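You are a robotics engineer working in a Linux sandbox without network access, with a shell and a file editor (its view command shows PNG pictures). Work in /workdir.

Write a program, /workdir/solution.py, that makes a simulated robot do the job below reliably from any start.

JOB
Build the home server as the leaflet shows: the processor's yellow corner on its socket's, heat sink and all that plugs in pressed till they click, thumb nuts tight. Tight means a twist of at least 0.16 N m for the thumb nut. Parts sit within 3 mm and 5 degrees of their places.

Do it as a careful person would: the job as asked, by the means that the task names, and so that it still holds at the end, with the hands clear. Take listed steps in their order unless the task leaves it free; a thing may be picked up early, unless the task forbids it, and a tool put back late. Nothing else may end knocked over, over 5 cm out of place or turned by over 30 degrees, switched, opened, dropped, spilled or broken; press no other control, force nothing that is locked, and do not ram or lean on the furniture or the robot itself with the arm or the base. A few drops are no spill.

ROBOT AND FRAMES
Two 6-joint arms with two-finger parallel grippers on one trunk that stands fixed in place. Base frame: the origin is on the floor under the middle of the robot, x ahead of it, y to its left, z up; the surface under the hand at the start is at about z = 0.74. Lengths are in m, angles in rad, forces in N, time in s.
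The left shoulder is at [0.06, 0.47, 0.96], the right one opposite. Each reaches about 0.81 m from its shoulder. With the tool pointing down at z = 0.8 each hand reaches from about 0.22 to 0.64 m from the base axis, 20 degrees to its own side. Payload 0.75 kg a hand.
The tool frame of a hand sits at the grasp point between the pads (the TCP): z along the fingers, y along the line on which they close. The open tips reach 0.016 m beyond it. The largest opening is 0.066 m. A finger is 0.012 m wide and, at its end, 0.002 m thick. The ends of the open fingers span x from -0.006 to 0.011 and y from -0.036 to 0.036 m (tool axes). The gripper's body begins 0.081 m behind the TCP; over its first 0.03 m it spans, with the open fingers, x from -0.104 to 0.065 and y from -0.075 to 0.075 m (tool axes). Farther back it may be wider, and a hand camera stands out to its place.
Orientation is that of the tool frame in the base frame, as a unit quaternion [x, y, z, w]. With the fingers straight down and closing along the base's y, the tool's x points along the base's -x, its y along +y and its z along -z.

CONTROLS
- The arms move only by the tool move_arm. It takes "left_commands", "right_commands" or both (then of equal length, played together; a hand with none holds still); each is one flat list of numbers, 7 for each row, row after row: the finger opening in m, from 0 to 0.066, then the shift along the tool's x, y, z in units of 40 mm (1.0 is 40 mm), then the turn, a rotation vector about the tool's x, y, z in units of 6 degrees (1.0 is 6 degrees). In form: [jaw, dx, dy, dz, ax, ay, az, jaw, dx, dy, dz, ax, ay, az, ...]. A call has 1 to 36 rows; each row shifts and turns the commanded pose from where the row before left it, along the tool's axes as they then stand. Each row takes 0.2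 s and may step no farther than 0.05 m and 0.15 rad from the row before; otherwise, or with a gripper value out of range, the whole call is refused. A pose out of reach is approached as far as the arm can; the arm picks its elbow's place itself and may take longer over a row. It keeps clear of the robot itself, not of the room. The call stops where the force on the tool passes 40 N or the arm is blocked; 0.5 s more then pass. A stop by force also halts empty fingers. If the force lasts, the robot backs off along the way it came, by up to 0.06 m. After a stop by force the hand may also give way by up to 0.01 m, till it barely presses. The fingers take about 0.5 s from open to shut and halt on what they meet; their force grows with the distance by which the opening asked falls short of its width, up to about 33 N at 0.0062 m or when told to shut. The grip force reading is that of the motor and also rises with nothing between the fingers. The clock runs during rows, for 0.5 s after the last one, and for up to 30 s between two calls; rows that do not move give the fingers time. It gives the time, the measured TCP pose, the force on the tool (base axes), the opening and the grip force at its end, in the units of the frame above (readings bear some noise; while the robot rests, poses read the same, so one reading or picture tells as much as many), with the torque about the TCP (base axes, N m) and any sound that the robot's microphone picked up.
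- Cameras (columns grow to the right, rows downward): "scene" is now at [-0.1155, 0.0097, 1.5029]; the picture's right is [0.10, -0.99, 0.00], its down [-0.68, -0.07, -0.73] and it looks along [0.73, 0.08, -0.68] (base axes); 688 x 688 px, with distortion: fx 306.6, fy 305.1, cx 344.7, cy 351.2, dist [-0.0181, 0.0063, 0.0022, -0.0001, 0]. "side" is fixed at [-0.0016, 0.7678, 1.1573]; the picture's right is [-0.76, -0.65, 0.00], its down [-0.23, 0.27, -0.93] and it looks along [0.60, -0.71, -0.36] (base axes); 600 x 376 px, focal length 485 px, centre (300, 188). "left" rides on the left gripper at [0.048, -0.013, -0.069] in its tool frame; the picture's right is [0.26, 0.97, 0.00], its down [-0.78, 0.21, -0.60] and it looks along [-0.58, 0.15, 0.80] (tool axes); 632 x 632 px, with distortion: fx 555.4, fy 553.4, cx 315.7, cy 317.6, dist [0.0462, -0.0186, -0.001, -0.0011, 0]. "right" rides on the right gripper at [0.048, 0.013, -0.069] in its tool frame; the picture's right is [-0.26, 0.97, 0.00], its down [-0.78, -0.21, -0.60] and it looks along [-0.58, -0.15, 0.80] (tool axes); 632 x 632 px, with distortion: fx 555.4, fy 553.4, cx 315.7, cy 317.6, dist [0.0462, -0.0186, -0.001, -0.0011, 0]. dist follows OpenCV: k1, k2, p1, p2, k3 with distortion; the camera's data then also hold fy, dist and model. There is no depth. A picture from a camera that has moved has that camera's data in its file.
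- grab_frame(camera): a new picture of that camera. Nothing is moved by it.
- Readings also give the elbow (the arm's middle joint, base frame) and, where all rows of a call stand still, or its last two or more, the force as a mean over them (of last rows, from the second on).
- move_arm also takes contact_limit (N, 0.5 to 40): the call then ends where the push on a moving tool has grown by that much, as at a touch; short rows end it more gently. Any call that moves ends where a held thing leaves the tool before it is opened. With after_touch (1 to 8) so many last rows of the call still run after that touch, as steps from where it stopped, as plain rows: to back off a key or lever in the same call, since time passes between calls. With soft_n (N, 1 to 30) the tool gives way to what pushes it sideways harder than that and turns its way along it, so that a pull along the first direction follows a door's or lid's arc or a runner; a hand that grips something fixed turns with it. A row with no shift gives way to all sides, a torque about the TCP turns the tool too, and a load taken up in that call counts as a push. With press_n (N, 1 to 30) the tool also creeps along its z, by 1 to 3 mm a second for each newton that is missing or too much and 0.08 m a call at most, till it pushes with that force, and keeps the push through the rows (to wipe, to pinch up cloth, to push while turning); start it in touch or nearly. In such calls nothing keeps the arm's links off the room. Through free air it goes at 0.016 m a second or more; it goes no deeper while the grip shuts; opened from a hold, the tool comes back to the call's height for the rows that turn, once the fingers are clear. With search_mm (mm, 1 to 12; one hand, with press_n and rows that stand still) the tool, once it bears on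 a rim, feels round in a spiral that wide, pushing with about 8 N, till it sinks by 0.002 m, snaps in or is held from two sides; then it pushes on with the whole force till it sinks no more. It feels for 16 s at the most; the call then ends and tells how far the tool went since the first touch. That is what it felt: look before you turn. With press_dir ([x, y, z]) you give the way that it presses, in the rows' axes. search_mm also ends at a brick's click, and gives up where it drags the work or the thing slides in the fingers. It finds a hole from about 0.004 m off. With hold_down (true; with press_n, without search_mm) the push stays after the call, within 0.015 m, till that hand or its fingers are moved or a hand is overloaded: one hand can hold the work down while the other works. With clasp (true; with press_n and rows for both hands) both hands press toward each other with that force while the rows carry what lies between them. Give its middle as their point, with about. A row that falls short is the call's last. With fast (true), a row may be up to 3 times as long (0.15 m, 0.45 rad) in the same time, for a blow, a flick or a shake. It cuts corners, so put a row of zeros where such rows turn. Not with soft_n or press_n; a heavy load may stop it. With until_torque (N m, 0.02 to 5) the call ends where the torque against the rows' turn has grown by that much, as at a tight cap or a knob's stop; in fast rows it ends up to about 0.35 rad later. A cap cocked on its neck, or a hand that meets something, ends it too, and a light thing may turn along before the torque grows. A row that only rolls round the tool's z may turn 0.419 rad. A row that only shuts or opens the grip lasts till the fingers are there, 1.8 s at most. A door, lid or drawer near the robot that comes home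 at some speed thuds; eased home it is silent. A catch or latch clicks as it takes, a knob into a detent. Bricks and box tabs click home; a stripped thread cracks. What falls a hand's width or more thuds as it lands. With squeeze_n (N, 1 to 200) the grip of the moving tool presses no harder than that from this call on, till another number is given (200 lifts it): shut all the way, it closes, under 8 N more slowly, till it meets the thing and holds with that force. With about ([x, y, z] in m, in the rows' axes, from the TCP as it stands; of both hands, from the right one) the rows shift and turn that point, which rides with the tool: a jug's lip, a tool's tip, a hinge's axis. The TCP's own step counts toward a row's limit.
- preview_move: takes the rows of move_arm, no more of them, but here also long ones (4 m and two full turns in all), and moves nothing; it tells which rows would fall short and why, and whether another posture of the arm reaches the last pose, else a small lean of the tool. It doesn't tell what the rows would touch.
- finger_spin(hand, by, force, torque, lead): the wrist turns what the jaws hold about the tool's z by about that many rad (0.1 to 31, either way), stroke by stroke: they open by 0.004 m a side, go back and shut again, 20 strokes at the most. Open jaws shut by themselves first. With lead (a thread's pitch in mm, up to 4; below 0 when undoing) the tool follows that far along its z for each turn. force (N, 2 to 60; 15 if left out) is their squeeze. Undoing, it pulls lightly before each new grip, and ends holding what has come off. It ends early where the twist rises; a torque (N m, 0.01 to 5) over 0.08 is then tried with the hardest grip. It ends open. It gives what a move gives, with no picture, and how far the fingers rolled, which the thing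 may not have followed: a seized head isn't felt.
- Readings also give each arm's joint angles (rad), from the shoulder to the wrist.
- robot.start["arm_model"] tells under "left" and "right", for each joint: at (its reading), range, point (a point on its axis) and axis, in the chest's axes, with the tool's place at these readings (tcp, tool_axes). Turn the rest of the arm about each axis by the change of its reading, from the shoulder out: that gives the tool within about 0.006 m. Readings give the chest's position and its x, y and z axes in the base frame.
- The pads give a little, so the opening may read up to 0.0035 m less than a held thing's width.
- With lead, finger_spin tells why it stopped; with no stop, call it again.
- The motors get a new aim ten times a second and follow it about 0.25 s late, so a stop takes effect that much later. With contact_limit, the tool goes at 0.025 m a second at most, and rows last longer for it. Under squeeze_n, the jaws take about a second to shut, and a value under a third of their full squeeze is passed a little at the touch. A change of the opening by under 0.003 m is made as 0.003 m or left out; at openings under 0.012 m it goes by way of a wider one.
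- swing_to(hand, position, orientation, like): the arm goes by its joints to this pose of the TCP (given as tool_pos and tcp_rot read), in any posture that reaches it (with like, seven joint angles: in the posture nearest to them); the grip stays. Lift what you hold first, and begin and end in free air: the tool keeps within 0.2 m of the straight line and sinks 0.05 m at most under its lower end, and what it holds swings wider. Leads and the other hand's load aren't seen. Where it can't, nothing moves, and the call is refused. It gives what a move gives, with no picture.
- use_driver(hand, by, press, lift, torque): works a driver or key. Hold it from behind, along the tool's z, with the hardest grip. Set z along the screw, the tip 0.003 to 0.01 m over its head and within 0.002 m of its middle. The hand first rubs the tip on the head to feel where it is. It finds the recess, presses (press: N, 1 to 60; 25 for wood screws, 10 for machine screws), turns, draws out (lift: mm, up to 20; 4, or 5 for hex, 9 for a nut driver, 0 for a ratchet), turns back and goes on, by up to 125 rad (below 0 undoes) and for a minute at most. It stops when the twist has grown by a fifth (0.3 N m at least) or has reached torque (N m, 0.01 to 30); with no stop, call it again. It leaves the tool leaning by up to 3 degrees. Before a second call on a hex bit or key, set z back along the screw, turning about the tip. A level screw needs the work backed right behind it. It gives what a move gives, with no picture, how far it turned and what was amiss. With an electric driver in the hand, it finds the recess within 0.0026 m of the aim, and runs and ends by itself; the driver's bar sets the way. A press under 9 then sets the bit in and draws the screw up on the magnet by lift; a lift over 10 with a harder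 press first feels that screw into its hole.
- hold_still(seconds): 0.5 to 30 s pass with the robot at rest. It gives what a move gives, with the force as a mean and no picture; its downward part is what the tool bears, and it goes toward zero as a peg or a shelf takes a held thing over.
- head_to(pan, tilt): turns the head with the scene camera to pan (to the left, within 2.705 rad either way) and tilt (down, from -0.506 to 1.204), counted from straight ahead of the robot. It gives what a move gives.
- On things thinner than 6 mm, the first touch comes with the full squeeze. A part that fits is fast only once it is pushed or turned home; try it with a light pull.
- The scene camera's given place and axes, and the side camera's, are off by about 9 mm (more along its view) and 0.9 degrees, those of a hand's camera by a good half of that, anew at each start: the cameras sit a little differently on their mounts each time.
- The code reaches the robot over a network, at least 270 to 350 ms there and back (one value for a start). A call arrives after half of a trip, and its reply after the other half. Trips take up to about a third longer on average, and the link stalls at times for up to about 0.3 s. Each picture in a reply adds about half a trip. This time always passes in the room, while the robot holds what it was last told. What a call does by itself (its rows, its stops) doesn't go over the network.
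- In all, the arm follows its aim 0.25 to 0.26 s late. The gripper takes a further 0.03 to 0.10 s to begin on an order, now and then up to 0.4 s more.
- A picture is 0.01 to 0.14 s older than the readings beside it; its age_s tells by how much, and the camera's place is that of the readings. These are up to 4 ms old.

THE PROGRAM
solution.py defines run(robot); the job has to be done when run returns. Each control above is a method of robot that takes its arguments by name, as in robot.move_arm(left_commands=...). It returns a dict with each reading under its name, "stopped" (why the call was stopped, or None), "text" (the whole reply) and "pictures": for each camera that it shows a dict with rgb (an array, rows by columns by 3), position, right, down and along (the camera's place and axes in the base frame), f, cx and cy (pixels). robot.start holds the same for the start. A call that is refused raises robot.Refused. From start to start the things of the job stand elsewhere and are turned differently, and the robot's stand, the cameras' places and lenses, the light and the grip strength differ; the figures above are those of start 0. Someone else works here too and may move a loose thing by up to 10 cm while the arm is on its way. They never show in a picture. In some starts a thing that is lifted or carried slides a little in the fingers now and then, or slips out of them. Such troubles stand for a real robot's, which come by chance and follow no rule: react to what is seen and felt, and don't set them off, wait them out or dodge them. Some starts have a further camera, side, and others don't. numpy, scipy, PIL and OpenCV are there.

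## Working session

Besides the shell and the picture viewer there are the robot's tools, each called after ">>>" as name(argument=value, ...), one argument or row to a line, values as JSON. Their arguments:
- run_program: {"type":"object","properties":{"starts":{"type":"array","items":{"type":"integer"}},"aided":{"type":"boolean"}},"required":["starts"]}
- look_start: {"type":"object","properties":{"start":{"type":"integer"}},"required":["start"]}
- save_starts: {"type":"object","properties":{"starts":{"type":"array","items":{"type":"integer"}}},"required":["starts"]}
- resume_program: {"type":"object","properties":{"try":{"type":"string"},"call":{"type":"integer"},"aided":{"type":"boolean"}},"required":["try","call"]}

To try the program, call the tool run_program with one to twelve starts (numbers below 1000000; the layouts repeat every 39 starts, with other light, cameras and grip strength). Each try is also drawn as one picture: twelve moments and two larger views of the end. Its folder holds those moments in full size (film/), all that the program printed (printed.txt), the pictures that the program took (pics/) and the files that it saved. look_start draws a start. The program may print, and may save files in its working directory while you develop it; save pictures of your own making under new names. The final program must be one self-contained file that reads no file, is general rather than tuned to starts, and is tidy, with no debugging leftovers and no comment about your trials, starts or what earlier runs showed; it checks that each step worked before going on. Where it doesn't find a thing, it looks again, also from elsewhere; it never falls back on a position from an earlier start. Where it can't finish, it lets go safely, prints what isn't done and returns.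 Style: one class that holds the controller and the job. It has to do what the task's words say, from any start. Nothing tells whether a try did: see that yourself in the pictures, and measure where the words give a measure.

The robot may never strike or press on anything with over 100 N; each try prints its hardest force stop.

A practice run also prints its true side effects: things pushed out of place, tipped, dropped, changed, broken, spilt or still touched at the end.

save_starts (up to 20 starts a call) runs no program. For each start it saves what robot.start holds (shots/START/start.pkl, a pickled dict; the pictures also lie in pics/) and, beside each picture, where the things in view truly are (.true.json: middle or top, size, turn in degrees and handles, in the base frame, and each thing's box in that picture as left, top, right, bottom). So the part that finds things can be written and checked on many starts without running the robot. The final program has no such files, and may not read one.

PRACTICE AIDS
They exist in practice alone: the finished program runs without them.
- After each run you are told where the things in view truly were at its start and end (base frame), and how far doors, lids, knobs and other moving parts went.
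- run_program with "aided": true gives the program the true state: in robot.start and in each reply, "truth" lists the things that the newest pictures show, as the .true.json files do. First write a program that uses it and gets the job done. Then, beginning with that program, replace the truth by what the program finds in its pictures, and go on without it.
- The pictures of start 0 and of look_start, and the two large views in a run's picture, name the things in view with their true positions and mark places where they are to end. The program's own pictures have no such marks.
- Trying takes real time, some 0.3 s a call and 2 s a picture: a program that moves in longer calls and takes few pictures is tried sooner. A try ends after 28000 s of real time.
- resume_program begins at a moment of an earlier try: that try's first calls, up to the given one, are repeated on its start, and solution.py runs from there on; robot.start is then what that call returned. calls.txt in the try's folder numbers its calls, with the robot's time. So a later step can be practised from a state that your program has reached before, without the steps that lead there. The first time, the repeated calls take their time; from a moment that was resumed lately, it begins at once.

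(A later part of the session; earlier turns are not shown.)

```bash
cd /workdir && sed -n 331,503p src/50_class.py; cat src/55_stage.py
```

```text
        if free:
            near = norm(self.asked[side] - before) < 0.15
            beyond = (self.angles[side] - self.asked[side]) * self.trend[side]
            turned = near & STICKY & (trend * self.trend[side] < 0)
            self.slack[side] = np.clip(self.slack[side] - 0.6 * turned * beyond, 0, 2.2 * SLACK)
            sag = self.aim[side] - self.angles[side] - self.lead(side, self.angles[side])
            sag = self.sag[side] + np.where(STICKY, 1, 0.4 if near else 0.8) * (sag - self.sag[side])
            self.sag[side] = np.clip(sag, -0.1, 0.1)

    def learn_friction(self, side):
        """Rocks the big joints to and fro in free air."""
        posture = self.angles[side]
        for way in (1, -1, 1, -1):
            self.drive(side, [posture - way * 0.012 * STICKY], still=2)

    def straight(self, side, goal, start=None):
        """The readings along a straight line to goal, or None."""
        start = self.where(side) if start is None else start
        count = int(max(norm(apart(goal, start)[:3]) / 0.012, norm(apart(goal, start)[3:]) / 0.1)) + 1
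        path = [self.solve(side, between(start, goal, k / count)) for k in range(1, count + 1)]
        return None if any(angles is None for angles in path) else path

    def glide(self, side, goal, step=0.015, **options):
        path = self.straight(side, goal)
        if path is None:
            raise Trouble(f"the {side} hand cannot reach that far")
        self.drive(side, path, step=step, **options)

    def posture_for(self, side, goal, point, height=1.0 * MM, lean=0.9 * DEG, caution=1.0):
        """Readings that put a point of the tool at its place in the pose goal, sparing the joints that stick."""
        scale = np.array([0.5 * MM, 0.5 * MM, height, lean, lean, 0.5 * DEG])
        tool = self.where(side)
        miss = apart(goal @ frame(point), tool @ frame(point)) / scale
        rates = adjoint(frame(-tool[:3, :3] @ point)) @ jacobian(self.chain[side], self.true_angles(side))
        rates /= scale[:, None]
        options = []
        for big in itertools.product((0, 1), repeat=3):
            used = rates * np.r_[big, 1, 1, 1]
            step = np.linalg.solve(used.T @ used + 30 * np.eye(6), used.T @ miss)
            risk = caution * FICKLE * big * np.where(step[:3] * self.trend[side][:3] > 0, 0.35, 1)
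            options.append((norm(miss - rates @ step) ** 2 + ((rates[:, :3] * risk) ** 2).sum(), step))
        step = min(options, key=lambda option: option[0])[1]
        room = self.angles[side][2] - STRAIGHTEST_ELBOW + 0.06
        return self.angles[side] + step * min(1, 0.3 / max(norm(step), 1e-6), max(room, 0) / -min(step[2], -1e-6))

    def settle(self, side, goal, point=(0, 0, 0), within=1.0 * MM, height=1.5 * MM, lean=1.3 * DEG):
        """Brings a point of the tool to its place in the pose goal, in free air; tells whether it got near."""
        for caution in (1, 1, 0.4, 0.4, 0.4, None):
            miss = apart(goal @ frame(point), self.where(side) @ frame(point))
            if caution is None or (norm(miss[:2]) < within and abs(miss[2]) < height and norm(miss[3:]) < lean):
                return norm(miss[:2]) < 0.004 and abs(miss[2]) < 0.006
            self.drive(side, [self.posture_for(side, goal, point, height, caution=caution)], step=0.012, still=2)

    def strain(self, side, point, force):
        """By how much the commands must lead the joints for a point of the tool to push with this force."""
        rates = jacobian(self.chain[side], self.true_angles(side))
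        return rates.T @ np.r_[force, np.cross(self.where(side)[:3, :3] @ point, force)] / STIFFNESS

    def bear(self, side, goal, point, forces, guided=False, **options):
        """Leads the tool to goal and has its point push with each force in turn, by winding up the joints."""
        aim = self.aims_for(side, [self.posture_for(side, goal, point, *(2 * MM, 0.2 * DEG)[:2 * guided])])[0]
        aims = [aim + self.strain(side, point, force) for force in forces]
        return self.play({side: aims}, **{"step": 0.012, "still": 2, **options})

    def relax(self, side, lean=0.0):
        """Takes the load off a hand where it is, but for a lean (N) downward."""
        self.trend[side], self.asked[side] = np.zeros(6), self.angles[side]
        self.play({side: [self.angles[side] + self.sag[side] + self.strain(side, np.zeros(3), -lean * UP)]}, step=0.02)

    def set_jaw(self, side, opening, **options):
        self.jaw[side] = float(np.clip(opening, 0, OPEN))
        return self.call("move_arm", **{f"{side}_commands": [self.jaw[side], 0, 0, 0, 0, 0, 0]}, **options)

    def clearance(self, side, points, gap=None):
        """A function that gives the room round the hand and what it holds, at a pose of the tool."""
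        hand = bounds(hand_blocks(side, max(self.gap[side], self.jaw[side]) if gap is None else gap))
        load = self.held[side]
        if load is None:
            return lambda pose: room_around(hand, pose, points)
        boxes, grasp = bounds(SHAPES[load]), self.value[load]
        return lambda pose: min(room_around(hand, pose, points), room_around(boxes, pose @ grasp, points))

    def in_way_of(self, side):
        """Points on all that a hand must keep clear of: the things, the other hand and its load."""
        blocks, load = hand_blocks(other(side), max(self.gap[other(side)], 0.02)), self.held[other(side)]
        clouds = [self.obstacles(), carry(self.where(other(side)), skin(blocks, 15))]
        return np.concatenate(clouds + ([carry(self.where(load), skin(SHAPES[load]))] if load else []))

    def lifted(self, side, pose, height, retreat=0.0):
        """Readings that raise the tool from pose to height, drawn towards its shoulder as need be, then by retreat."""
        inward = self.chain[side]["point"][1] - pose[:3, 3]
        inward *= [1, 1, 0] / np.hypot(*inward[:2])
        path, drawn = [], 0.0
        for rise in np.arange(height - pose[2, 3], 0, -0.015)[::-1]:
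            while drawn < 0.2:
                angles = self.solve(side, shifted(pose, UP * rise + inward * drawn))
                if angles is not None:
                    path.append(angles)
                    break
                drawn += 0.002
        back = self.solve(side, shifted(pose, UP * max(height - pose[2, 3], 0) + inward * (drawn + retreat)))
        return path + [back] if retreat and back is not None else path

    def lift(self, side, by, step=0.015, start=None):
        start = self.where(side) if start is None else start
        self.drive(side, self.lifted(side, start, start[2, 3] + by), step=step)

    def route(self, side, goal, end):
        """The lowest clear way to a pose and its readings, end: how much it cuts into the margins, and its readings."""
        room, start = self.clearance(side, self.in_way_of(side)), self.where(side)
        ends = [(room(pose) - 0.003, pose) for pose in (start, goal)]
        routes = []
        heights = (0, *np.arange(min(start[2, 3], goal[2, 3]) + 0.03, TABLE_Z + 0.4, 0.03))
        for retreat, height in itertools.product((0, 0.12), heights):
            if retreat and min(risk for risk, _ in routes) < 0.3:
                break
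            up, down = self.lifted(side, start, height, retreat), self.lifted(side, goal, height, retreat)[::-1]
            route = up + up[-1:] + down[:1] + down + [end]
            worst = 0.0
            for a, b in itertools.pairwise([self.angles[side], *route]):
                count = int(np.abs((b - a) * [1, 1, 1, 0.5, 0.5, 0.25]).max() / 0.025) + 2
                for angles in np.linspace(a, b, count)[1:]:
                    pose = forward(self.chain[side], angles + self.value[f"{side} joints"])
                    wanted = min(0.028, *(least + 0.4 * norm(apart(pose, near) * [1, 1, 0, 0.1, 0.1, 0.1])
                                          for least, near in ends))
                    worst = max(worst, (wanted - room(pose)) / max(wanted, 0.01))
            routes.append((worst + 0.002 * len(routes), route))
            if worst < 0.1:
                break
        return min(routes, key=lambda option: option[0])

    def travel(self, side, goal, end=None, detour=True):
        """Takes the tool to a pose (or its readings, end) in free air, over or round whatever stands in between."""
        end = self.solve(side, goal) if end is None else end
        if end is None:
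            raise Trouble(f"the {side} hand cannot reach that far")
        if np.abs(end - self.angles[side]).max() < 0.02 and abs(self.gap[side] - self.jaw[side]) < 0.003:
            return
        risk, route = self.route(side, goal, end)
        if risk > 0.5 and detour:
            self.park(side)
            risk, route = self.route(side, goal, end)
        if risk > 0.85:
            raise Trouble(f"the {side} hand has no clear way")
        last = route[-2] if len(route) > 1 else self.angles[side]
        route.insert(-1, end + (last - end) * min(1, 0.03 / max(norm(last - end), 1e-6)))
        self.drive(side, route, step=0.025 if self.held[side] else 0.04, still=2)

    def park(self, side, aside=0.36):
        self.travel(side, frame((0.36, aside if side == "left" else -aside, TABLE_Z + 0.31), DOWN), detour=False)

    def view_of(self, side, target, distance, heading, tilt):
        """The tool's pose at which its camera has target in the clear upper part of its picture."""
        axes = rot("z", heading) @ rot("y", -tilt) @ DOWN
        eye = self.value[f"{side} camera"]
        return frame(target - axes @ carry(eye, np.array([0, -0.28, 0.96]) * distance), axes)

    def vantage(self, side, target, distance, heading=None, tilt=0.0, weight=2.0):
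        """Takes a hand to where its camera sees target, as nearly as asked; weight ranks the tilt over the heading."""
        away = target - self.chain[side]["point"][1]
        heading = np.arctan2(away[1], away[0]) if heading is None else heading
        room = self.clearance(side, self.in_way_of(side), None if self.held[side] else OPEN)
        ways = itertools.product(np.arange(-180, 180, 15) * DEG, np.arange(-10, 51, 10) * DEG, (1, 1.2, 1.45))
        for turn, lean, farther in sorted(ways, key=lambda w: abs(w[0]) + weight * abs(w[1] - tilt) + 2 * w[2]):
            pose = self.view_of(side, target, distance * farther, heading + turn, lean)
            angles = self.solve(side, pose)
            if angles is not None and ease_of(self.chain[side], angles) > 0.15 and room(pose) >= 0.03:
                if not self.held[side] and room(self.where(side)) > 0.01:
                    self.jaw[side] = OPEN
                self.travel(side, pose)
                return True
        return False


    # ------------------------------------------------------------ finding the things

    def overview(self):
        """Finds the chassis and the two trays beside it in a picture from the head; gives that picture."""
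        for attempt, (pan, tilt) in enumerate(((0, 0), (0, 0.85), (0.2, 0.7), (-0.2, 0.95))):
            for side in SIDES:
                self.park(side, 0.36 + 0.05 * attempt)
            if attempt:
                self.call("head_to", pan=pan, tilt=tilt)
            for name in ("scene camera", "chassis", *TRAYS):
                self.value.pop(name, None)
                self.parent[name] = None
            pic = self.look("scene")
            if self.hunt(pic, "chassis", lying(0.47, 0, 0), 0.22) and all(
                    self.hunt(pic, tray, lying(0.47, self.where("chassis")[1, 3] + aside, 0), 0.2)
                    for tray, aside in zip(TRAYS, (0.28, -0.28))):
                return pic
        raise Trouble("the chassis and its trays are not in sight")

    def near_edge(self, pic):
        """Where the bright table top begins in front of the robot."""
        ahead, aside = np.arange(0.15, 0.5, 0.002), np.arange(-0.4, 0.4, 0.01)
        points = np.stack(np.broadcast_arrays(ahead[:, None], aside, TABLE_Z), -1)
        uv = pixels(pic, carry(inv(self.where(pic["camera"])), points)).astype(np.float32)
        blue = np.percentile(cv2.remap(smooth(pic, 1.0), uv, None, cv2.INTER_LINEAR)[..., 2], 70, axis=1)
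        return ahead[np.argmax(blue > 0.75 * blue.max())]

    def survey(self):
        """Finds the things and the table's edge, and lets each hand learn its errors by looking at them."""
        self.parent.update({name: part["on"] for name, part in PARTS.items()})
        self.nested = set(PARTS) - {"clear cover"}
        pic = self.overview()
        for name, part in PARTS.items():
            self.believe(name, spot(part["home"]), spread_of((0.4, 0.4, 0.2, 0.2, 0.2, 0.4)), part["on"])
        for side, tray, inward in zip(SIDES, TRAYS, (-DEG, DEG)):
            for distance, heading, tilt in ((0.34, 20, 0), (0.25, -80, 0), (0.25, 110, 0), (0.25, 30, 35)):
                if self.vantage(side, self.where(tray)[:3, 3] + 0.03 * UP, distance, heading * inward, tilt * DEG):
                    self.locate(self.look(side), tray)
            self.find(side, "chassis")
            self.learn_friction(side)
            self.park(side)
        self.find("right", "clear cover")
        self.table_edge = self.near_edge(pic)
        self.home = {name: self.where(name) for name in ("chassis", *TRAYS)}

    def find(self, side, name):
        """Looks for a thing from above, and from other sides if need be, till it is found."""
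        place, support, kind = self.where(name)[:3, 3], self.parent[name], kind_of(name)
        outward = place - self.chain[side]["point"][1]
        distance, least = {"chassis": (0.33, 0.4), "cover": (0.38, 0.62)}.get(kind, (0.27, 0.4))
        doubts = [spread_of((s, s, 0, 0, 0, s / 2)) for s in (0.5, 6)]
        for turn, tilt in ((0, 0), (60, 10), (-60, 10)):
            if self.vantage(side, place + 0.02 * UP, distance, np.arctan2(*outward[1::-1]) + turn * DEG, tilt * DEG):
                pic = self.look(side)
                if support:
                    self.locate(pic, support, 0.3)
                share = self.see(pic, name, doubts, least)
                if share > 0.65 or self.hunt(pic, name, self.where(name), 0.14, max(share + 0.1, 0.5)) or share:
                    return
        raise Trouble(f"the {name} is not to be found")

    # ------------------------------------------------------------ sliding the chassis and the trays

    def holds_on(self, side, name, path, opening):
        """The ways for a hand to hold a thing: how many poses of its path each can follow, a merit, and the grip."""
        riders = [part for part in PARTS if self.parent[part] == name]
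        room, passing = (self.clearance(side, points[points[:, 2] > TABLE_Z + 0.015], opening)
                         for points in (self.obstacles(), self.obstacles(ignore=[name, *riders])))
        options = []
        for grip, cost in handles_of(name):
            eases = []
            for pose in path:
                angles = self.solve(side, pose @ grip)
                if angles is None or ease_of(self.chain[side], angles) < 0.15:
                    break
                eases.append(ease_of(self.chain[side], angles))
            approach = [path[0] @ grip @ frame((0, 0, -back)) for back in (0, 0.025, 0.05)]
            merit = self.merit(side, approach, room) if eases else 0
            if merit > 0:
                count = next((k for k in range(len(eases)) if passing(path[k] @ grip) < 0.004), len(eases))
                options.append((count, merit + min(eases) - cost, grip))
        return options

    def choose_holds(self, sides, name, path, opening):
        """Grips for one hand, or for two that keep apart, and how many poses of the path they can follow."""
        hand = hand_blocks("left", opening)
        boxes, points = bounds(hand), skin(hand, 15)
        teams = itertools.product(*(self.holds_on(side, name, path, opening) for side in sides))
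        for team in sorted(teams, key=lambda team: (-min(hold[0] for hold in team), -sum(hold[1] for hold in team))):
            count, grips = min(hold[0] for hold in team), [hold[2] for hold in team]
            if count < min(3, len(path)):
                break
            spans = [(pose @ grips[0] - pose @ grips[-1])[1, 3] for pose in path[:count]]
            left, right = path[0] @ grips[0], path[0] @ grips[-1]
            if len(sides) == 1 or (min(spans) > 0.1 and room_around(boxes, left, carry(right, points)) >= 0.03):
                return count, dict(zip(sides, grips))
        raise Trouble(f"the {name} cannot be taken hold of")

    def haul(self, sides, path):
        """Leads what the hands hold along a path, learning on the way how hard each must pull; ends at a snag."""
        grips = {side: inv(path[0]) @ self.where(side) for side in sides}
        pulls = {side: np.zeros(3) for side in sides}
        for k, pose in enumerate(path[1:] + path[-1:] * 4, 2):
            postures = {side: self.solve(side, pose @ grips[side]) for side in sides}
            if any(angles is None for angles in postures.values()):
                return
            aims = {side: [self.aims_for(side, [postures[side]])[0] + self.strain(side, PINCH, pulls[side])]
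                    for side in sides}
            if self.play(aims, step=0.007, still=0)["stopped"] or min(self.gap[side] for side in sides) < 0.001:
                return
            misses = {side: (carry(pose @ grips[side], PINCH) - carry(self.where(side), PINCH))[:2] for side in sides}
            worst = max(norm(miss) for miss in misses.values())
            if (k >= len(path) and worst < 0.004) or worst > 0.032:
                return
            for side, miss in misses.items():
                give = jacobian(self.chain[side], self.true_angles(side))[:2]
                more = 0.8 * np.linalg.solve(give / STIFFNESS @ give.T, miss)
                pull = pulls[side][:2] + more * min(1, 6 / max(norm(more), 1))
                pulls[side][:2] = pull * min(1, 20 / max(norm(pull), 1))

    def footing(self, sides):
        """A level frame that goes along with what these hands hold."""
        tools = [self.where(side) for side in sides]
        points = np.array([carry(tool, PINCH) for tool in tools])
        across = points[0] - points[1] if len(sides) == 2 else tools[0][:3, 1]
        return lying(*points.mean(0)[:2], np.arctan2(across[1], across[0]))

    def shove(self, name, *goals):
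        """Slides the chassis with both hands, or a tray with one, by way of these poses."""
        sides = SIDES if name == "chassis" else (SIDES[TRAYS.index(name)],)
        path = [self.where(name)]
        for start, goal in itertools.pairwise((path[0], *goals)):
            span = apart(goal, start)
            count = int((norm(span[:2]) + 0.13 * abs(span[5])) / 0.018) + 1
            path += [between(start, goal, k / count) for k in range(1, count + 1)]
        opening = 0.032 if name == "chassis" else 0.014
        for side in SIDES:
            self.park(side)
        count, grips = self.choose_holds(sides, name, path, opening)
        for side in sides:
            self.reach_for(side, name, grips[side], opening)
        for side in sides:
            self.set_jaw(side, 0)
        before = inv(self.footing(sides)) @ self.where(name)
        self.haul(sides, path[:count])
        for side in sides:
            self.relax(side)
        self.value[name] = self.footing(sides) @ before
        self.loosen(name, spread_of((3, 3, 0, 0, 0, 1.5)))
        for side in sides:
            self.set_jaw(side, opening)
            self.back_off(side)
        for side in sides[::-1]:
            self.park(side)
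        self.locate(self.look("scene"), name, 0.3)

    def slide(self, name, goal, within, turn=np.pi):
        """Shoves a thing till it is within this distance and turn of goal."""
        for _ in range(5):
            miss = apart(goal, self.where(name))
            if norm(miss[:2]) < within and abs(miss[5]) < turn:
                return
            self.shove(name, goal)
        raise Trouble(f"the {name} does not slide into place")

    def make_room(self, low, high):
        """Slides the trays outward till the table is clear from y = low to y = high."""
        for name, sign, limit in zip(TRAYS, (1, -1), (high, low)):
            for _ in range(3):
                tray = self.where(name)
                need = sign * (limit - inner_rim(tray, sign))
                if need < 0.006:
                    break
                way = [shifted(tray, (0, sign * (need + 0.006), 0))]
                if name == "cover tray":
                    self.straighten_cover()
                    if self.home[name][1, 3] - way[0][1, 3] > 0.02:
                        # Out at the table's end the tray only passes along the front, clear of what stands behind.
                        nearer = (min(0, self.table_edge + 0.1 - tray[0, 3]), 0, 0)
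                        way = [shifted(tray, nearer), shifted(way[0], nearer)]
                self.shove(name, *way)

    def make_way(self, name):
        """Slides the parts tray farther out if the chassis leaves the hand no room to take a part from it."""
        if self.parent[name] == "parts tray" and name != "processor":
            if self.choose_grip("left", name, self.where(name))[0] < 0:
                self.make_room(np.inf, self.where("chassis")[1, 3] + 0.17)

    def straighten_cover(self):
        """Lays a cover that hangs over its tray's rim back in the middle."""
        name, home = "clear cover", spot(PARTS["clear cover"]["home"])
        off = untwist(inv(home) @ self.value[name])
        if self.parent[name] == "cover tray" and norm(off[:2]) + 0.1 * abs(wrap(off[5], np.pi)) > 0.018:
            self.park("left")
            self.fetch("right", name, "cover tray", home)
            self.set_down("right", name)

    def spare_reach(self, name, chassis):
        """How much farther off a part's seat could be for its hand, with the chassis at this pose."""
        kind = kind_of(name)
        place = carry(chassis, np.array(PARTS[name]["seat"]) * MM * (kind in REACH))
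        return REACH.get(kind, 0.556) - norm((place - self.chain[hand_for(name)]["point"][1])[:2])

    def work_place(self, names, ahead, margin):
        """The pose for the chassis at which the first of these parts, and most after it, are in reach."""
        def worth(place):
            spares = [self.spare_reach(name, place) for name in names]
            served = len(list(itertools.takewhile(lambda spare: spare >= margin, spares)))
            return served, min(spares[0], margin), -abs(place[1, 3] - self.home["chassis"][1, 3])

        height = self.where("chassis")[2, 3]
        return max((lying(ahead, y, -np.pi / 2, height) for y in np.arange(-0.1, 0.14, 0.003)), key=worth)

    def turn_chassis(self, work):
        """Turns the chassis round, well back from the table's edge and clear of the trays."""
        aside = max(inner_rim(self.where("cover tray"), -1) + 0.158, work[1, 3] - 0.035)
        pivot = (max(0.4, self.table_edge + 0.15), aside, work[2, 3])
        self.make_room(min(work[1, 3] - 0.124, aside - 0.158), max(work[1, 3] + 0.124, aside + 0.158))
        self.slide("chassis", frame(pivot, self.where("chassis")[:3, :3]), 0.012)
        self.slide("chassis", frame(pivot, work[:3, :3]), 0.03, 15 * DEG)

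    def stage(self, names):
        """Stands the chassis square on the table where the first of these parts is in reach."""
        ahead = max(0.365, self.table_edge + 0.1)
        for attempt in range(6):
            chassis = self.where("chassis")
            askew, beyond = abs(wrap(yaw_of(chassis) + np.pi / 2)), chassis[0, 3] - ahead
            if askew < 7 * DEG and -0.015 < beyond < 0.025 and self.spare_reach(names[0], chassis) > 0:
                return
            work = self.work_place(names, ahead, 0.008 + 0.003 * attempt)
            if askew > 22 * DEG:
                self.turn_chassis(work)
            self.make_room(work[1, 3] - 0.124, work[1, 3] + 0.124)
            self.shove("chassis", work)
        raise Trouble("the chassis does not slide into place")

    def tidy_up(self):
        """Slides the trays back to where they stood, with the server between them."""
        astray = [name for name in TRAYS if norm(apart(self.home[name], self.where(name))[:2]) > 0.03]
        rims = [inner_rim(self.home[name], sign) for name, sign in zip(TRAYS, (1, -1))]
        chassis = self.where("chassis")
        if astray and not rims[1] + 0.11 < chassis[1, 3] < rims[0] - 0.11:
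            self.slide("chassis", shifted(chassis, (0, np.mean(rims) - chassis[1, 3], 0)), 0.02)
        for name, sign, rim in zip(TRAYS, (1, -1), rims):
            if name in astray:
                short = max(0, sign * (self.where("chassis")[1, 3] - rim) + 0.124)
                goal, tray = shifted(self.home[name], (0, sign * short, 0)), self.where(name)
                self.shove(name, shifted(goal, (tray[0, 3] - goal[0, 3], 0, 0)), goal)
                self.slide(name, goal, 0.018, 15 * DEG)
```

```bash
cd /workdir && cat src/60_parts.py
```

```text
    # ------------------------------------------------------------ taking a part

    def merit(self, side, poses, room):
        """How well the tool can pass through these poses; below 0 if it cannot."""
        postures = [self.solve(side, pose) for pose in poses]
        if any(angles is None for angles in postures):
            return -9.0
        ease = min(ease_of(self.chain[side], angles) for angles in postures)
        twisted = max(0.1 * abs(angles[3]) + 0.02 * abs(angles[5]) for angles in postures)
        space = min(room(pose) for pose in poses)
        return min(ease, 0.7) - twisted + min(space, 0.012) / 0.012 if space > 0.002 else space / 0.004 - 1.5

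    def choose_grip(self, side, name, place):
        """The best grip for taking a part to place: its merit, the grip, its width, and the place, turned to suit."""
        kind, entry = kind_of(name), PARTS[name]["entry"] * MM
        points = self.obstacles(ignore=(name,))
        if kind == "processor":
            points = points[points[:, 2] > TABLE_Z + 0.027]
        rises = (0.04, entry / 2, entry + 0.024) if kind == "tube" else (0, entry / 2, entry + 0.012)
        start, options = self.where(name), []
        for grip, width, cost in grips_of(name, name in self.nested):
            room = self.clearance(side, points, width + 0.009)
            taking = [(self.merit(side, (pose, raised(pose, 0.03), pose @ frame((0, 0, -0.04))), room), turn)
                      for turn in turns_of(name) for pose in [start @ turn @ grip]]
            putting = [(self.merit(side, [raised(place @ turn @ grip, rise) for rise in rises], room), turn)
                       for turn in turns_of(name)]
            (take, first), (put, second) = (max(ways, key=lambda way: way[0]) for ways in (taking, putting))
            options.append((min(take, put) + 0.2 * max(take, put) - cost, min(take, put),
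                            first @ grip, width, place @ second @ inv(first)))
        return max(options, key=lambda option: option[0])[1:]

    def reach_for(self, side, name, grip, opening):
        """Takes the open fingers round a thing, after a last look at it from just short of there."""
        kind = kind_of(name)
        standoffs = [self.where(name) @ grip @ frame((0, 0, -back)) for back in (0.06, 0.05, 0.04)]
        self.jaw[side] = opening
        self.travel(side, next((pose for pose in standoffs if self.solve(side, pose) is not None), standoffs[-1]))
        pic = self.look(side)
        shares = [self.see(pic, self.parent[name] or name, [spread_of((1.5, 1.5, 0, 0, 0, 0.4))], 0.35)]
        if name in PARTS:
            shares.append(self.see(pic, name, [spread_of((s, s, 0, 0, 0, s)) for s in (0.3, 3)]))
        if shares[-1] < PLAINLY.get(kind, 0) and name not in self.confirmed:
            raise Trouble(f"the {name} is not where it was")
        if name == "processor" and not self.mark_agrees(pic):
            raise Trouble("the processor's yellow corner is not where it was")
        goal = self.where(name) @ grip
        self.settle(side, goal @ frame((0, 0, -0.032)), within=2 * MM, height=4 * MM)
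        fine = kind in (*TRAYS, "processor", "nut")
        self.glide(side, raised(goal, fine * 0.003))
        if not self.settle(side, goal, within=1.5 * MM, height=0.7 * MM if fine else 2 * MM):
            raise Trouble(f"the fingers do not get round the {name}")

    def back_off(self, side, by=0.05):
        """Draws the open fingers straight back."""
        tool = self.where(side)
        path = self.straight(side, tool @ frame((0, 0, -by))) or self.lifted(side, tool, tool[2, 3] + by)
        self.drive(side, path, step=0.015)

    def play_in_hand(self, name, sigmas):
        to_part = adjoint(inv(self.value[name]))
        return to_part @ spread_of(sigmas) @ to_part.T

    def fetch(self, side, name, support, place):
        """Takes hold of a part with a grip that also suits the place on a support that it is bound for."""
        merit, grip, width, goal = self.choose_grip(side, name, self.where(support) @ place)
        if merit < -2:
            raise Trouble(f"the {side} hand has no good grip on the {name}")
        self.bound[name] = support, inv(self.where(support)) @ goal
        self.reach_for(side, name, grip, width + 0.012)
        self.set_jaw(side, 0)
        if not abs(self.gap[side] - width) < 0.0024:
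            self.set_jaw(side, width + 0.012)
            raise Trouble(f"the fingers missed the {name}")
        # The pads centre and square the part, but leave it free to slide between them.
        error = untwist(inv(self.where(side)) @ self.where(name) @ grip) * [1, 0, 1, 0, 1, 0]
        self.believe(name, twist(error) @ inv(grip), 0, side)
        self.loosen(name, self.play_in_hand(name, (0.7, 0.3, 0.7, 0.4, 0.6, 0.6)))
        self.nested.discard(name)
        self.held[side] = name
        if not self.entered(name):
            self.lift(side, 0.045 if kind_of(name) == "tube" else 0.028, step=0.008)
            self.check_hold(side)

    def still_holds(self, side):
        name = self.held[side]
        return self.gap[side] > max(min(PARTS[name]["size"][:2]) * MM * (name != "clear cover") - 0.005, 0.0015)

    def check_hold(self, side):
        if not self.still_holds(side):
            raise Trouble(f"the {self.held[side]} has slipped out of the fingers")

    # ------------------------------------------------------------ putting it in its place

    def goal_of(self, name):
        support, place = self.bound[name]
        return self.where(support) @ place

    def tool_for(self, name, rise):
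        """The tool's pose that has the held part this high over its goal."""
        return raised(self.goal_of(name), rise) @ inv(self.value[name])

    def rise_of(self, name):
        return self.where(name)[2, 3] - self.goal_of(name)[2, 3]

    def overhang(self, name):
        """How far the fingertips reach below a held part."""
        return 0.017 - self.value[name][2, 3]

    def entered(self, name):
        """Whether a part has got into its guides or onto its post."""
        off = carry(inv(self.where("chassis") @ spot(PARTS[name]["seat"])), self.where(name)[:3, 3])
        return norm(off[:2]) < (7 if kind_of(name) == "tube" else 4) * MM and off[2] < (PARTS[name]["entry"] - 2) * MM

    def watch(self, side, name, turn=0):
        """Takes the idle hand to where its camera sees, from the side, how a part goes in."""
        kind, inward = kind_of(name), -1 if side == "left" else 1
        if kind in REACH:
            distance, heading, tilt = {"tube": (0.3, 50, 25), "cover": (0.36, 60, 20), "nut": (0.32, 90, 40)}[kind]
            target = carry(self.where("chassis"), np.array([*PARTS[name]["seat"][:2], 125]) * MM)
        else:
            distance, heading, tilt = 0.42, 90, 30
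            target = self.where("chassis")[:3, 3] + 0.06 * UP
        weight = 0.6 if kind == "tube" else 2
        if not self.vantage(side, target, distance, inward * (heading + turn) * DEG, tilt * DEG, weight):
            raise Trouble(f"the {side} hand finds no place to watch from")

    def hover(self, name):
        """The tool's pose from which a held part is lined up; a nut must not hide its post, and a tube may slide."""
        return self.tool_for(name, (PARTS[name]["entry"] + {"nut": 30, "tube": 26}.get(kind_of(name), 14)) * MM)

    def suit_goal(self, side, name):
        """Turns a held part's goal to suit the way it lies in the fingers; tells whether the hand gets there."""
        support, place = self.bound[name]
        options = []
        for turn in turns_of(name):
            self.bound[name] = support, place @ turn
            poses = [between(self.tool_for(name, 0), self.hover(name), share) for share in
                     ((0.3, 1) if support == "chassis" else (0, 0.3))]
            options.append((self.merit(side, poses, lambda pose: 1), place @ turn))
        merit, place = max(options, key=lambda option: option[0])
        self.bound[name] = support, place
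        return merit > 0

    def carry_over(self, side, name):
        """Brings a held part to just over its seat, with the other hand watching."""
        if kind_of(name) in REACH:
            self.travel(side, self.hover(name))
            self.watch(other(side), name, 75 * (kind_of(name) == "tube"))
        elif norm(apart(self.hover(name), self.where(side))[:2]) > 0.02:
            over = self.lifted(side, self.hover(name), self.tool_for(name, 0.145)[2, 3])[-1]
            self.travel(side, forward(self.chain[side], over + self.value[f"{side} joints"]), over)
        self.check_hold(side)
        if not self.locate(self.look(other(side)), "chassis", 0.3):
            raise Trouble("the chassis is not where it was")
        if norm(apart(self.hover(name), self.where(side))[:3]) > 0.02:
            self.travel(side, self.hover(name))

    def sight(self, side, name):
        """Finds out by eye how a held part lies in the fingers, and where its seat is; gives the share of it seen."""
        kind = kind_of(name)
        eye = side if kind in ("processor", "heat sink", "nut") else other(side)
        self.check_hold(side)
        for camera in (eye,) if kind == "tube" else dict.fromkeys((side, eye)):
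            pic = self.look(camera)
            self.see(pic, "chassis", least=0.33)
        return self.see_in_hand(pic, name)

    def see_in_hand(self, pic, name):
        slides = [self.play_in_hand(name, (s, 0.05, s, 0.05, t, 0.05)) for s, t in ((0.2, 0.2), (3, 3), (8, 5))]
        return self.see(pic, name, slides, enough=0.92)

    def line_up(self, side, name, turns):
        """Puts a held part just over its seat; a tube's end is looked at from two sides."""
        for turn, rise, within in zip(turns, (0.006, 0.003), (1.5 * MM, 0.7 * MM)):
            if kind_of(name) == "tube":
                self.watch(other(side), name, turn)
            if self.sight(side, name) > 0.6 or turn == turns[-1]:
                rise += max(PARTS[name]["entry"] * MM, self.overhang(name))
                near = self.settle(side, self.tool_for(name, rise), self.value[name][:3, 3], within, 2 * MM)
        if not near:
            raise Trouble(f"the {name} cannot be lined up")

    def push(self, side, name, force, wiggle=0.0, by=0.002):
        """Pushes a held part down its way, with a side force of wiggle (N) that goes round, or across, to free it."""
        angles = np.arange(9) * np.pi * (0.875 if name == "clear cover" else 0.5)
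        forces = [np.array([wiggle * np.cos(a), wiggle * np.sin(a), -force]) for a in angles]
        self.bear(side, self.tool_for(name, self.rise_of(name) - by), self.value[name][:3, 3],
                  (forces if wiggle else []) + [-force * UP], guided=kind_of(name) not in ("tube", "nut"))

    def aim_aside(self, name, misses):
        """Moves a part's goal out from its seat along a spiral, the farther the more often it has missed."""
        aside = rot("z", 2.4 * misses)[:, 0] * 0.8 * np.sqrt(max(misses - 1, 0) % 16)
        self.bound[name] = "chassis", frame((PARTS[name]["seat"] + aside) * MM, self.bound[name][1][:3, :3])

    def enter(self, side, name):
        """Lines a held part up and feels it into its guides or onto its post."""
        kind, entry = kind_of(name), PARTS[name]["entry"] * MM
        for turns in ((75, 0), (0, 75), (75, -20), (-20, 95)):
            self.aim_aside(name, self.misses * (kind != "processor"))
            self.line_up(side, name, turns)
            inside = max(entry - 0.003, 0.002, self.overhang(name) + 0.002) + 0.0015 * (kind == "nut")
            self.bear(side, self.tool_for(name, max(entry - 0.004, self.overhang(name))), self.value[name][:3, 3],
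                      [0 * UP], step=0.004)
            # A tube would swivel in the fingers if it were rubbed about on its post.
            for wiggle in (0,) if kind == "tube" else (0, 2):
                if self.rise_of(name) > inside:
                    self.push(side, name, 4, wiggle)
            if kind in PLUGS and inside < self.rise_of(name) < entry - 0.0013:
                self.push(side, name, 9, 2)
            if kind == "tube" and self.rise_of(name) <= inside:
                self.glide(side, self.tool_for(name, entry - 0.015), step=0.008, free=False)
                self.sight(side, name)
            if kind == "nut" and self.rise_of(name) <= inside + 0.0005:
                self.push(side, name, 3, 1.5)
                inside -= 0.001
            within = 0.0012 if self.overhang(name) > 0.002 else 0.0025 if kind == "nut" else 0.004
            if self.rise_of(name) <= inside and norm(apart(self.goal_of(name), self.where(name))[:2]) < within:
                return
            self.misses += 1
            self.draw_out(side, name)
        raise Trouble(f"the {name} does not go in")

    def draw_out(self, side, name):
        """Lifts a held part that has missed its seat, and may have shifted in the fingers, clear of it."""
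        self.relax(side)
        self.lift(side, apart(self.hover(name), self.where(side))[2], step=0.008)
        self.loosen(name, self.play_in_hand(name, (1, 0.3, 1, 0.5, 1.5, 0.5)))

    def press_home(self, side, name):
        """Pushes a held part straight down, ever harder till it clicks, and then once more."""
        for _ in range(4):
            if self.rise_of(name) > 0.009:
                self.push(side, name, 3, by=min(self.rise_of(name) - 0.004, 0.015))
        for force, wiggle in ((10, 0), (18, 0), (25, 0), (25, 3), (31, 0), (31, 0)):
            self.push(side, name, force, wiggle)
            if wiggle and "snap" in self.heard:
                # A part that was jogged out of its catch may have dropped back in unheard.
                self.heard += "snap"
            if self.has_clicked():
                self.push(side, name, min(force + 5, 28))
                return
        if name == "boot stick":
            self.draw_out(side, name)
            raise Trouble(f"the {name} has missed its port")

    def has_clicked(self):
        """Whether a click has been heard, and no pop of a catch letting go since."""
        return self.heard.rfind("snap") > self.heard.rfind("pop")

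    def run_down(self, side, name):
        """Leads a held tube down its post as far as there is room for the hand."""
        hand, points = bounds(hand_blocks(side, self.gap[side] + 0.009)), self.in_way_of(side)
        rise = 0.05
        while rise > 0.006 and self.solve(side, self.tool_for(name, rise - 0.005)) is not None and room_around(
                hand, self.tool_for(name, rise - 0.005), points) > 0.005:
            rise -= 0.005
        self.glide(side, self.tool_for(name, rise), step=0.01, free=False)

    def bed_down(self, side, name):
        """Leads the held cover down its posts and jiggles it till it lies on the tubes."""
        self.push(side, name, 3, by=self.rise_of(name))
        for wiggle in (2, 3, 4):
            if wiggle == 2 or self.rise_of(name) > MM:
                self.push(side, name, 3, wiggle)

    def let_go(self, side, name):
        """Opens the fingers round a part that has got to its goal."""
        support, place = self.bound[name]
        kind = kind_of(name)
        rise = 0 if kind in ("tube", "processor") else max(0.0, self.rise_of(name))
        if kind != "processor":
            self.relax(side, 4 * self.has_clicked())
        self.set_jaw(side, self.gap[side] + {"card": 11, "tube": 11 if support == "chassis" else 24}.get(kind, 9) * MM)
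        self.held[side] = None
        self.believe(name, raised(place, rise), spread_of((1, 1, 2, 1, 1, 1)), support)

    def set_down(self, side, name):
        """Stands a held part on the flat place that it is bound for."""
        self.travel(side, self.tool_for(name, 0.018))
        self.check_hold(side)
        pic = self.look(side)
        self.see(pic, self.bound[name][0], least=0.33)
        if kind_of(name) != "tube":
            self.see_in_hand(pic, name)
        self.settle(side, self.tool_for(name, 0.006), self.value[name][:3, 3], 2 * MM, 2.5 * MM)
        self.push(side, name, 2, by=self.rise_of(name))
        self.let_go(side, name)
        self.believe(name, self.bound[name][1], spread_of((2, 2, 0.5, 0.3, 0.3, 2)), self.bound[name][0])
        self.lift(side, 0.035)

    def sits(self, camera, name):
        """Looks whether a part is in its seat; a tube that is on its post drops all the way."""
        pic = self.look(camera)
        self.see(pic, "chassis", least=0.33)
        seen = self.see(pic, name, (0.0, spread_of((2, 2, 3, 3, 3, 3))), 0.33)
        off = untwist(inv(self.goal_of(name)) @ self.where(name)) / UNITS
        if name == "processor":
            return seen > 0 and norm(off) < 1.2 and self.mark_agrees(pic)
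        within, height = {"cover": (4.5, 4.5), "tube": (3, 7)}.get(kind_of(name), (2.7, 2.7))
        return seen > 0 and norm(off[:2]) < within and abs(off[2]) < height and norm(off[3:5]) < 4.5

    def put_back(self, side, name):
        """Stands a held part on its tray again; a tube goes beside its peg."""
        self.bound[name] = PARTS[name]["on"], spot(np.add(PARTS[name]["home"], (0, 22 * (kind_of(name) == "tube"), 0)))
        self.suit_goal(side, name)
        self.set_down(side, name)
```

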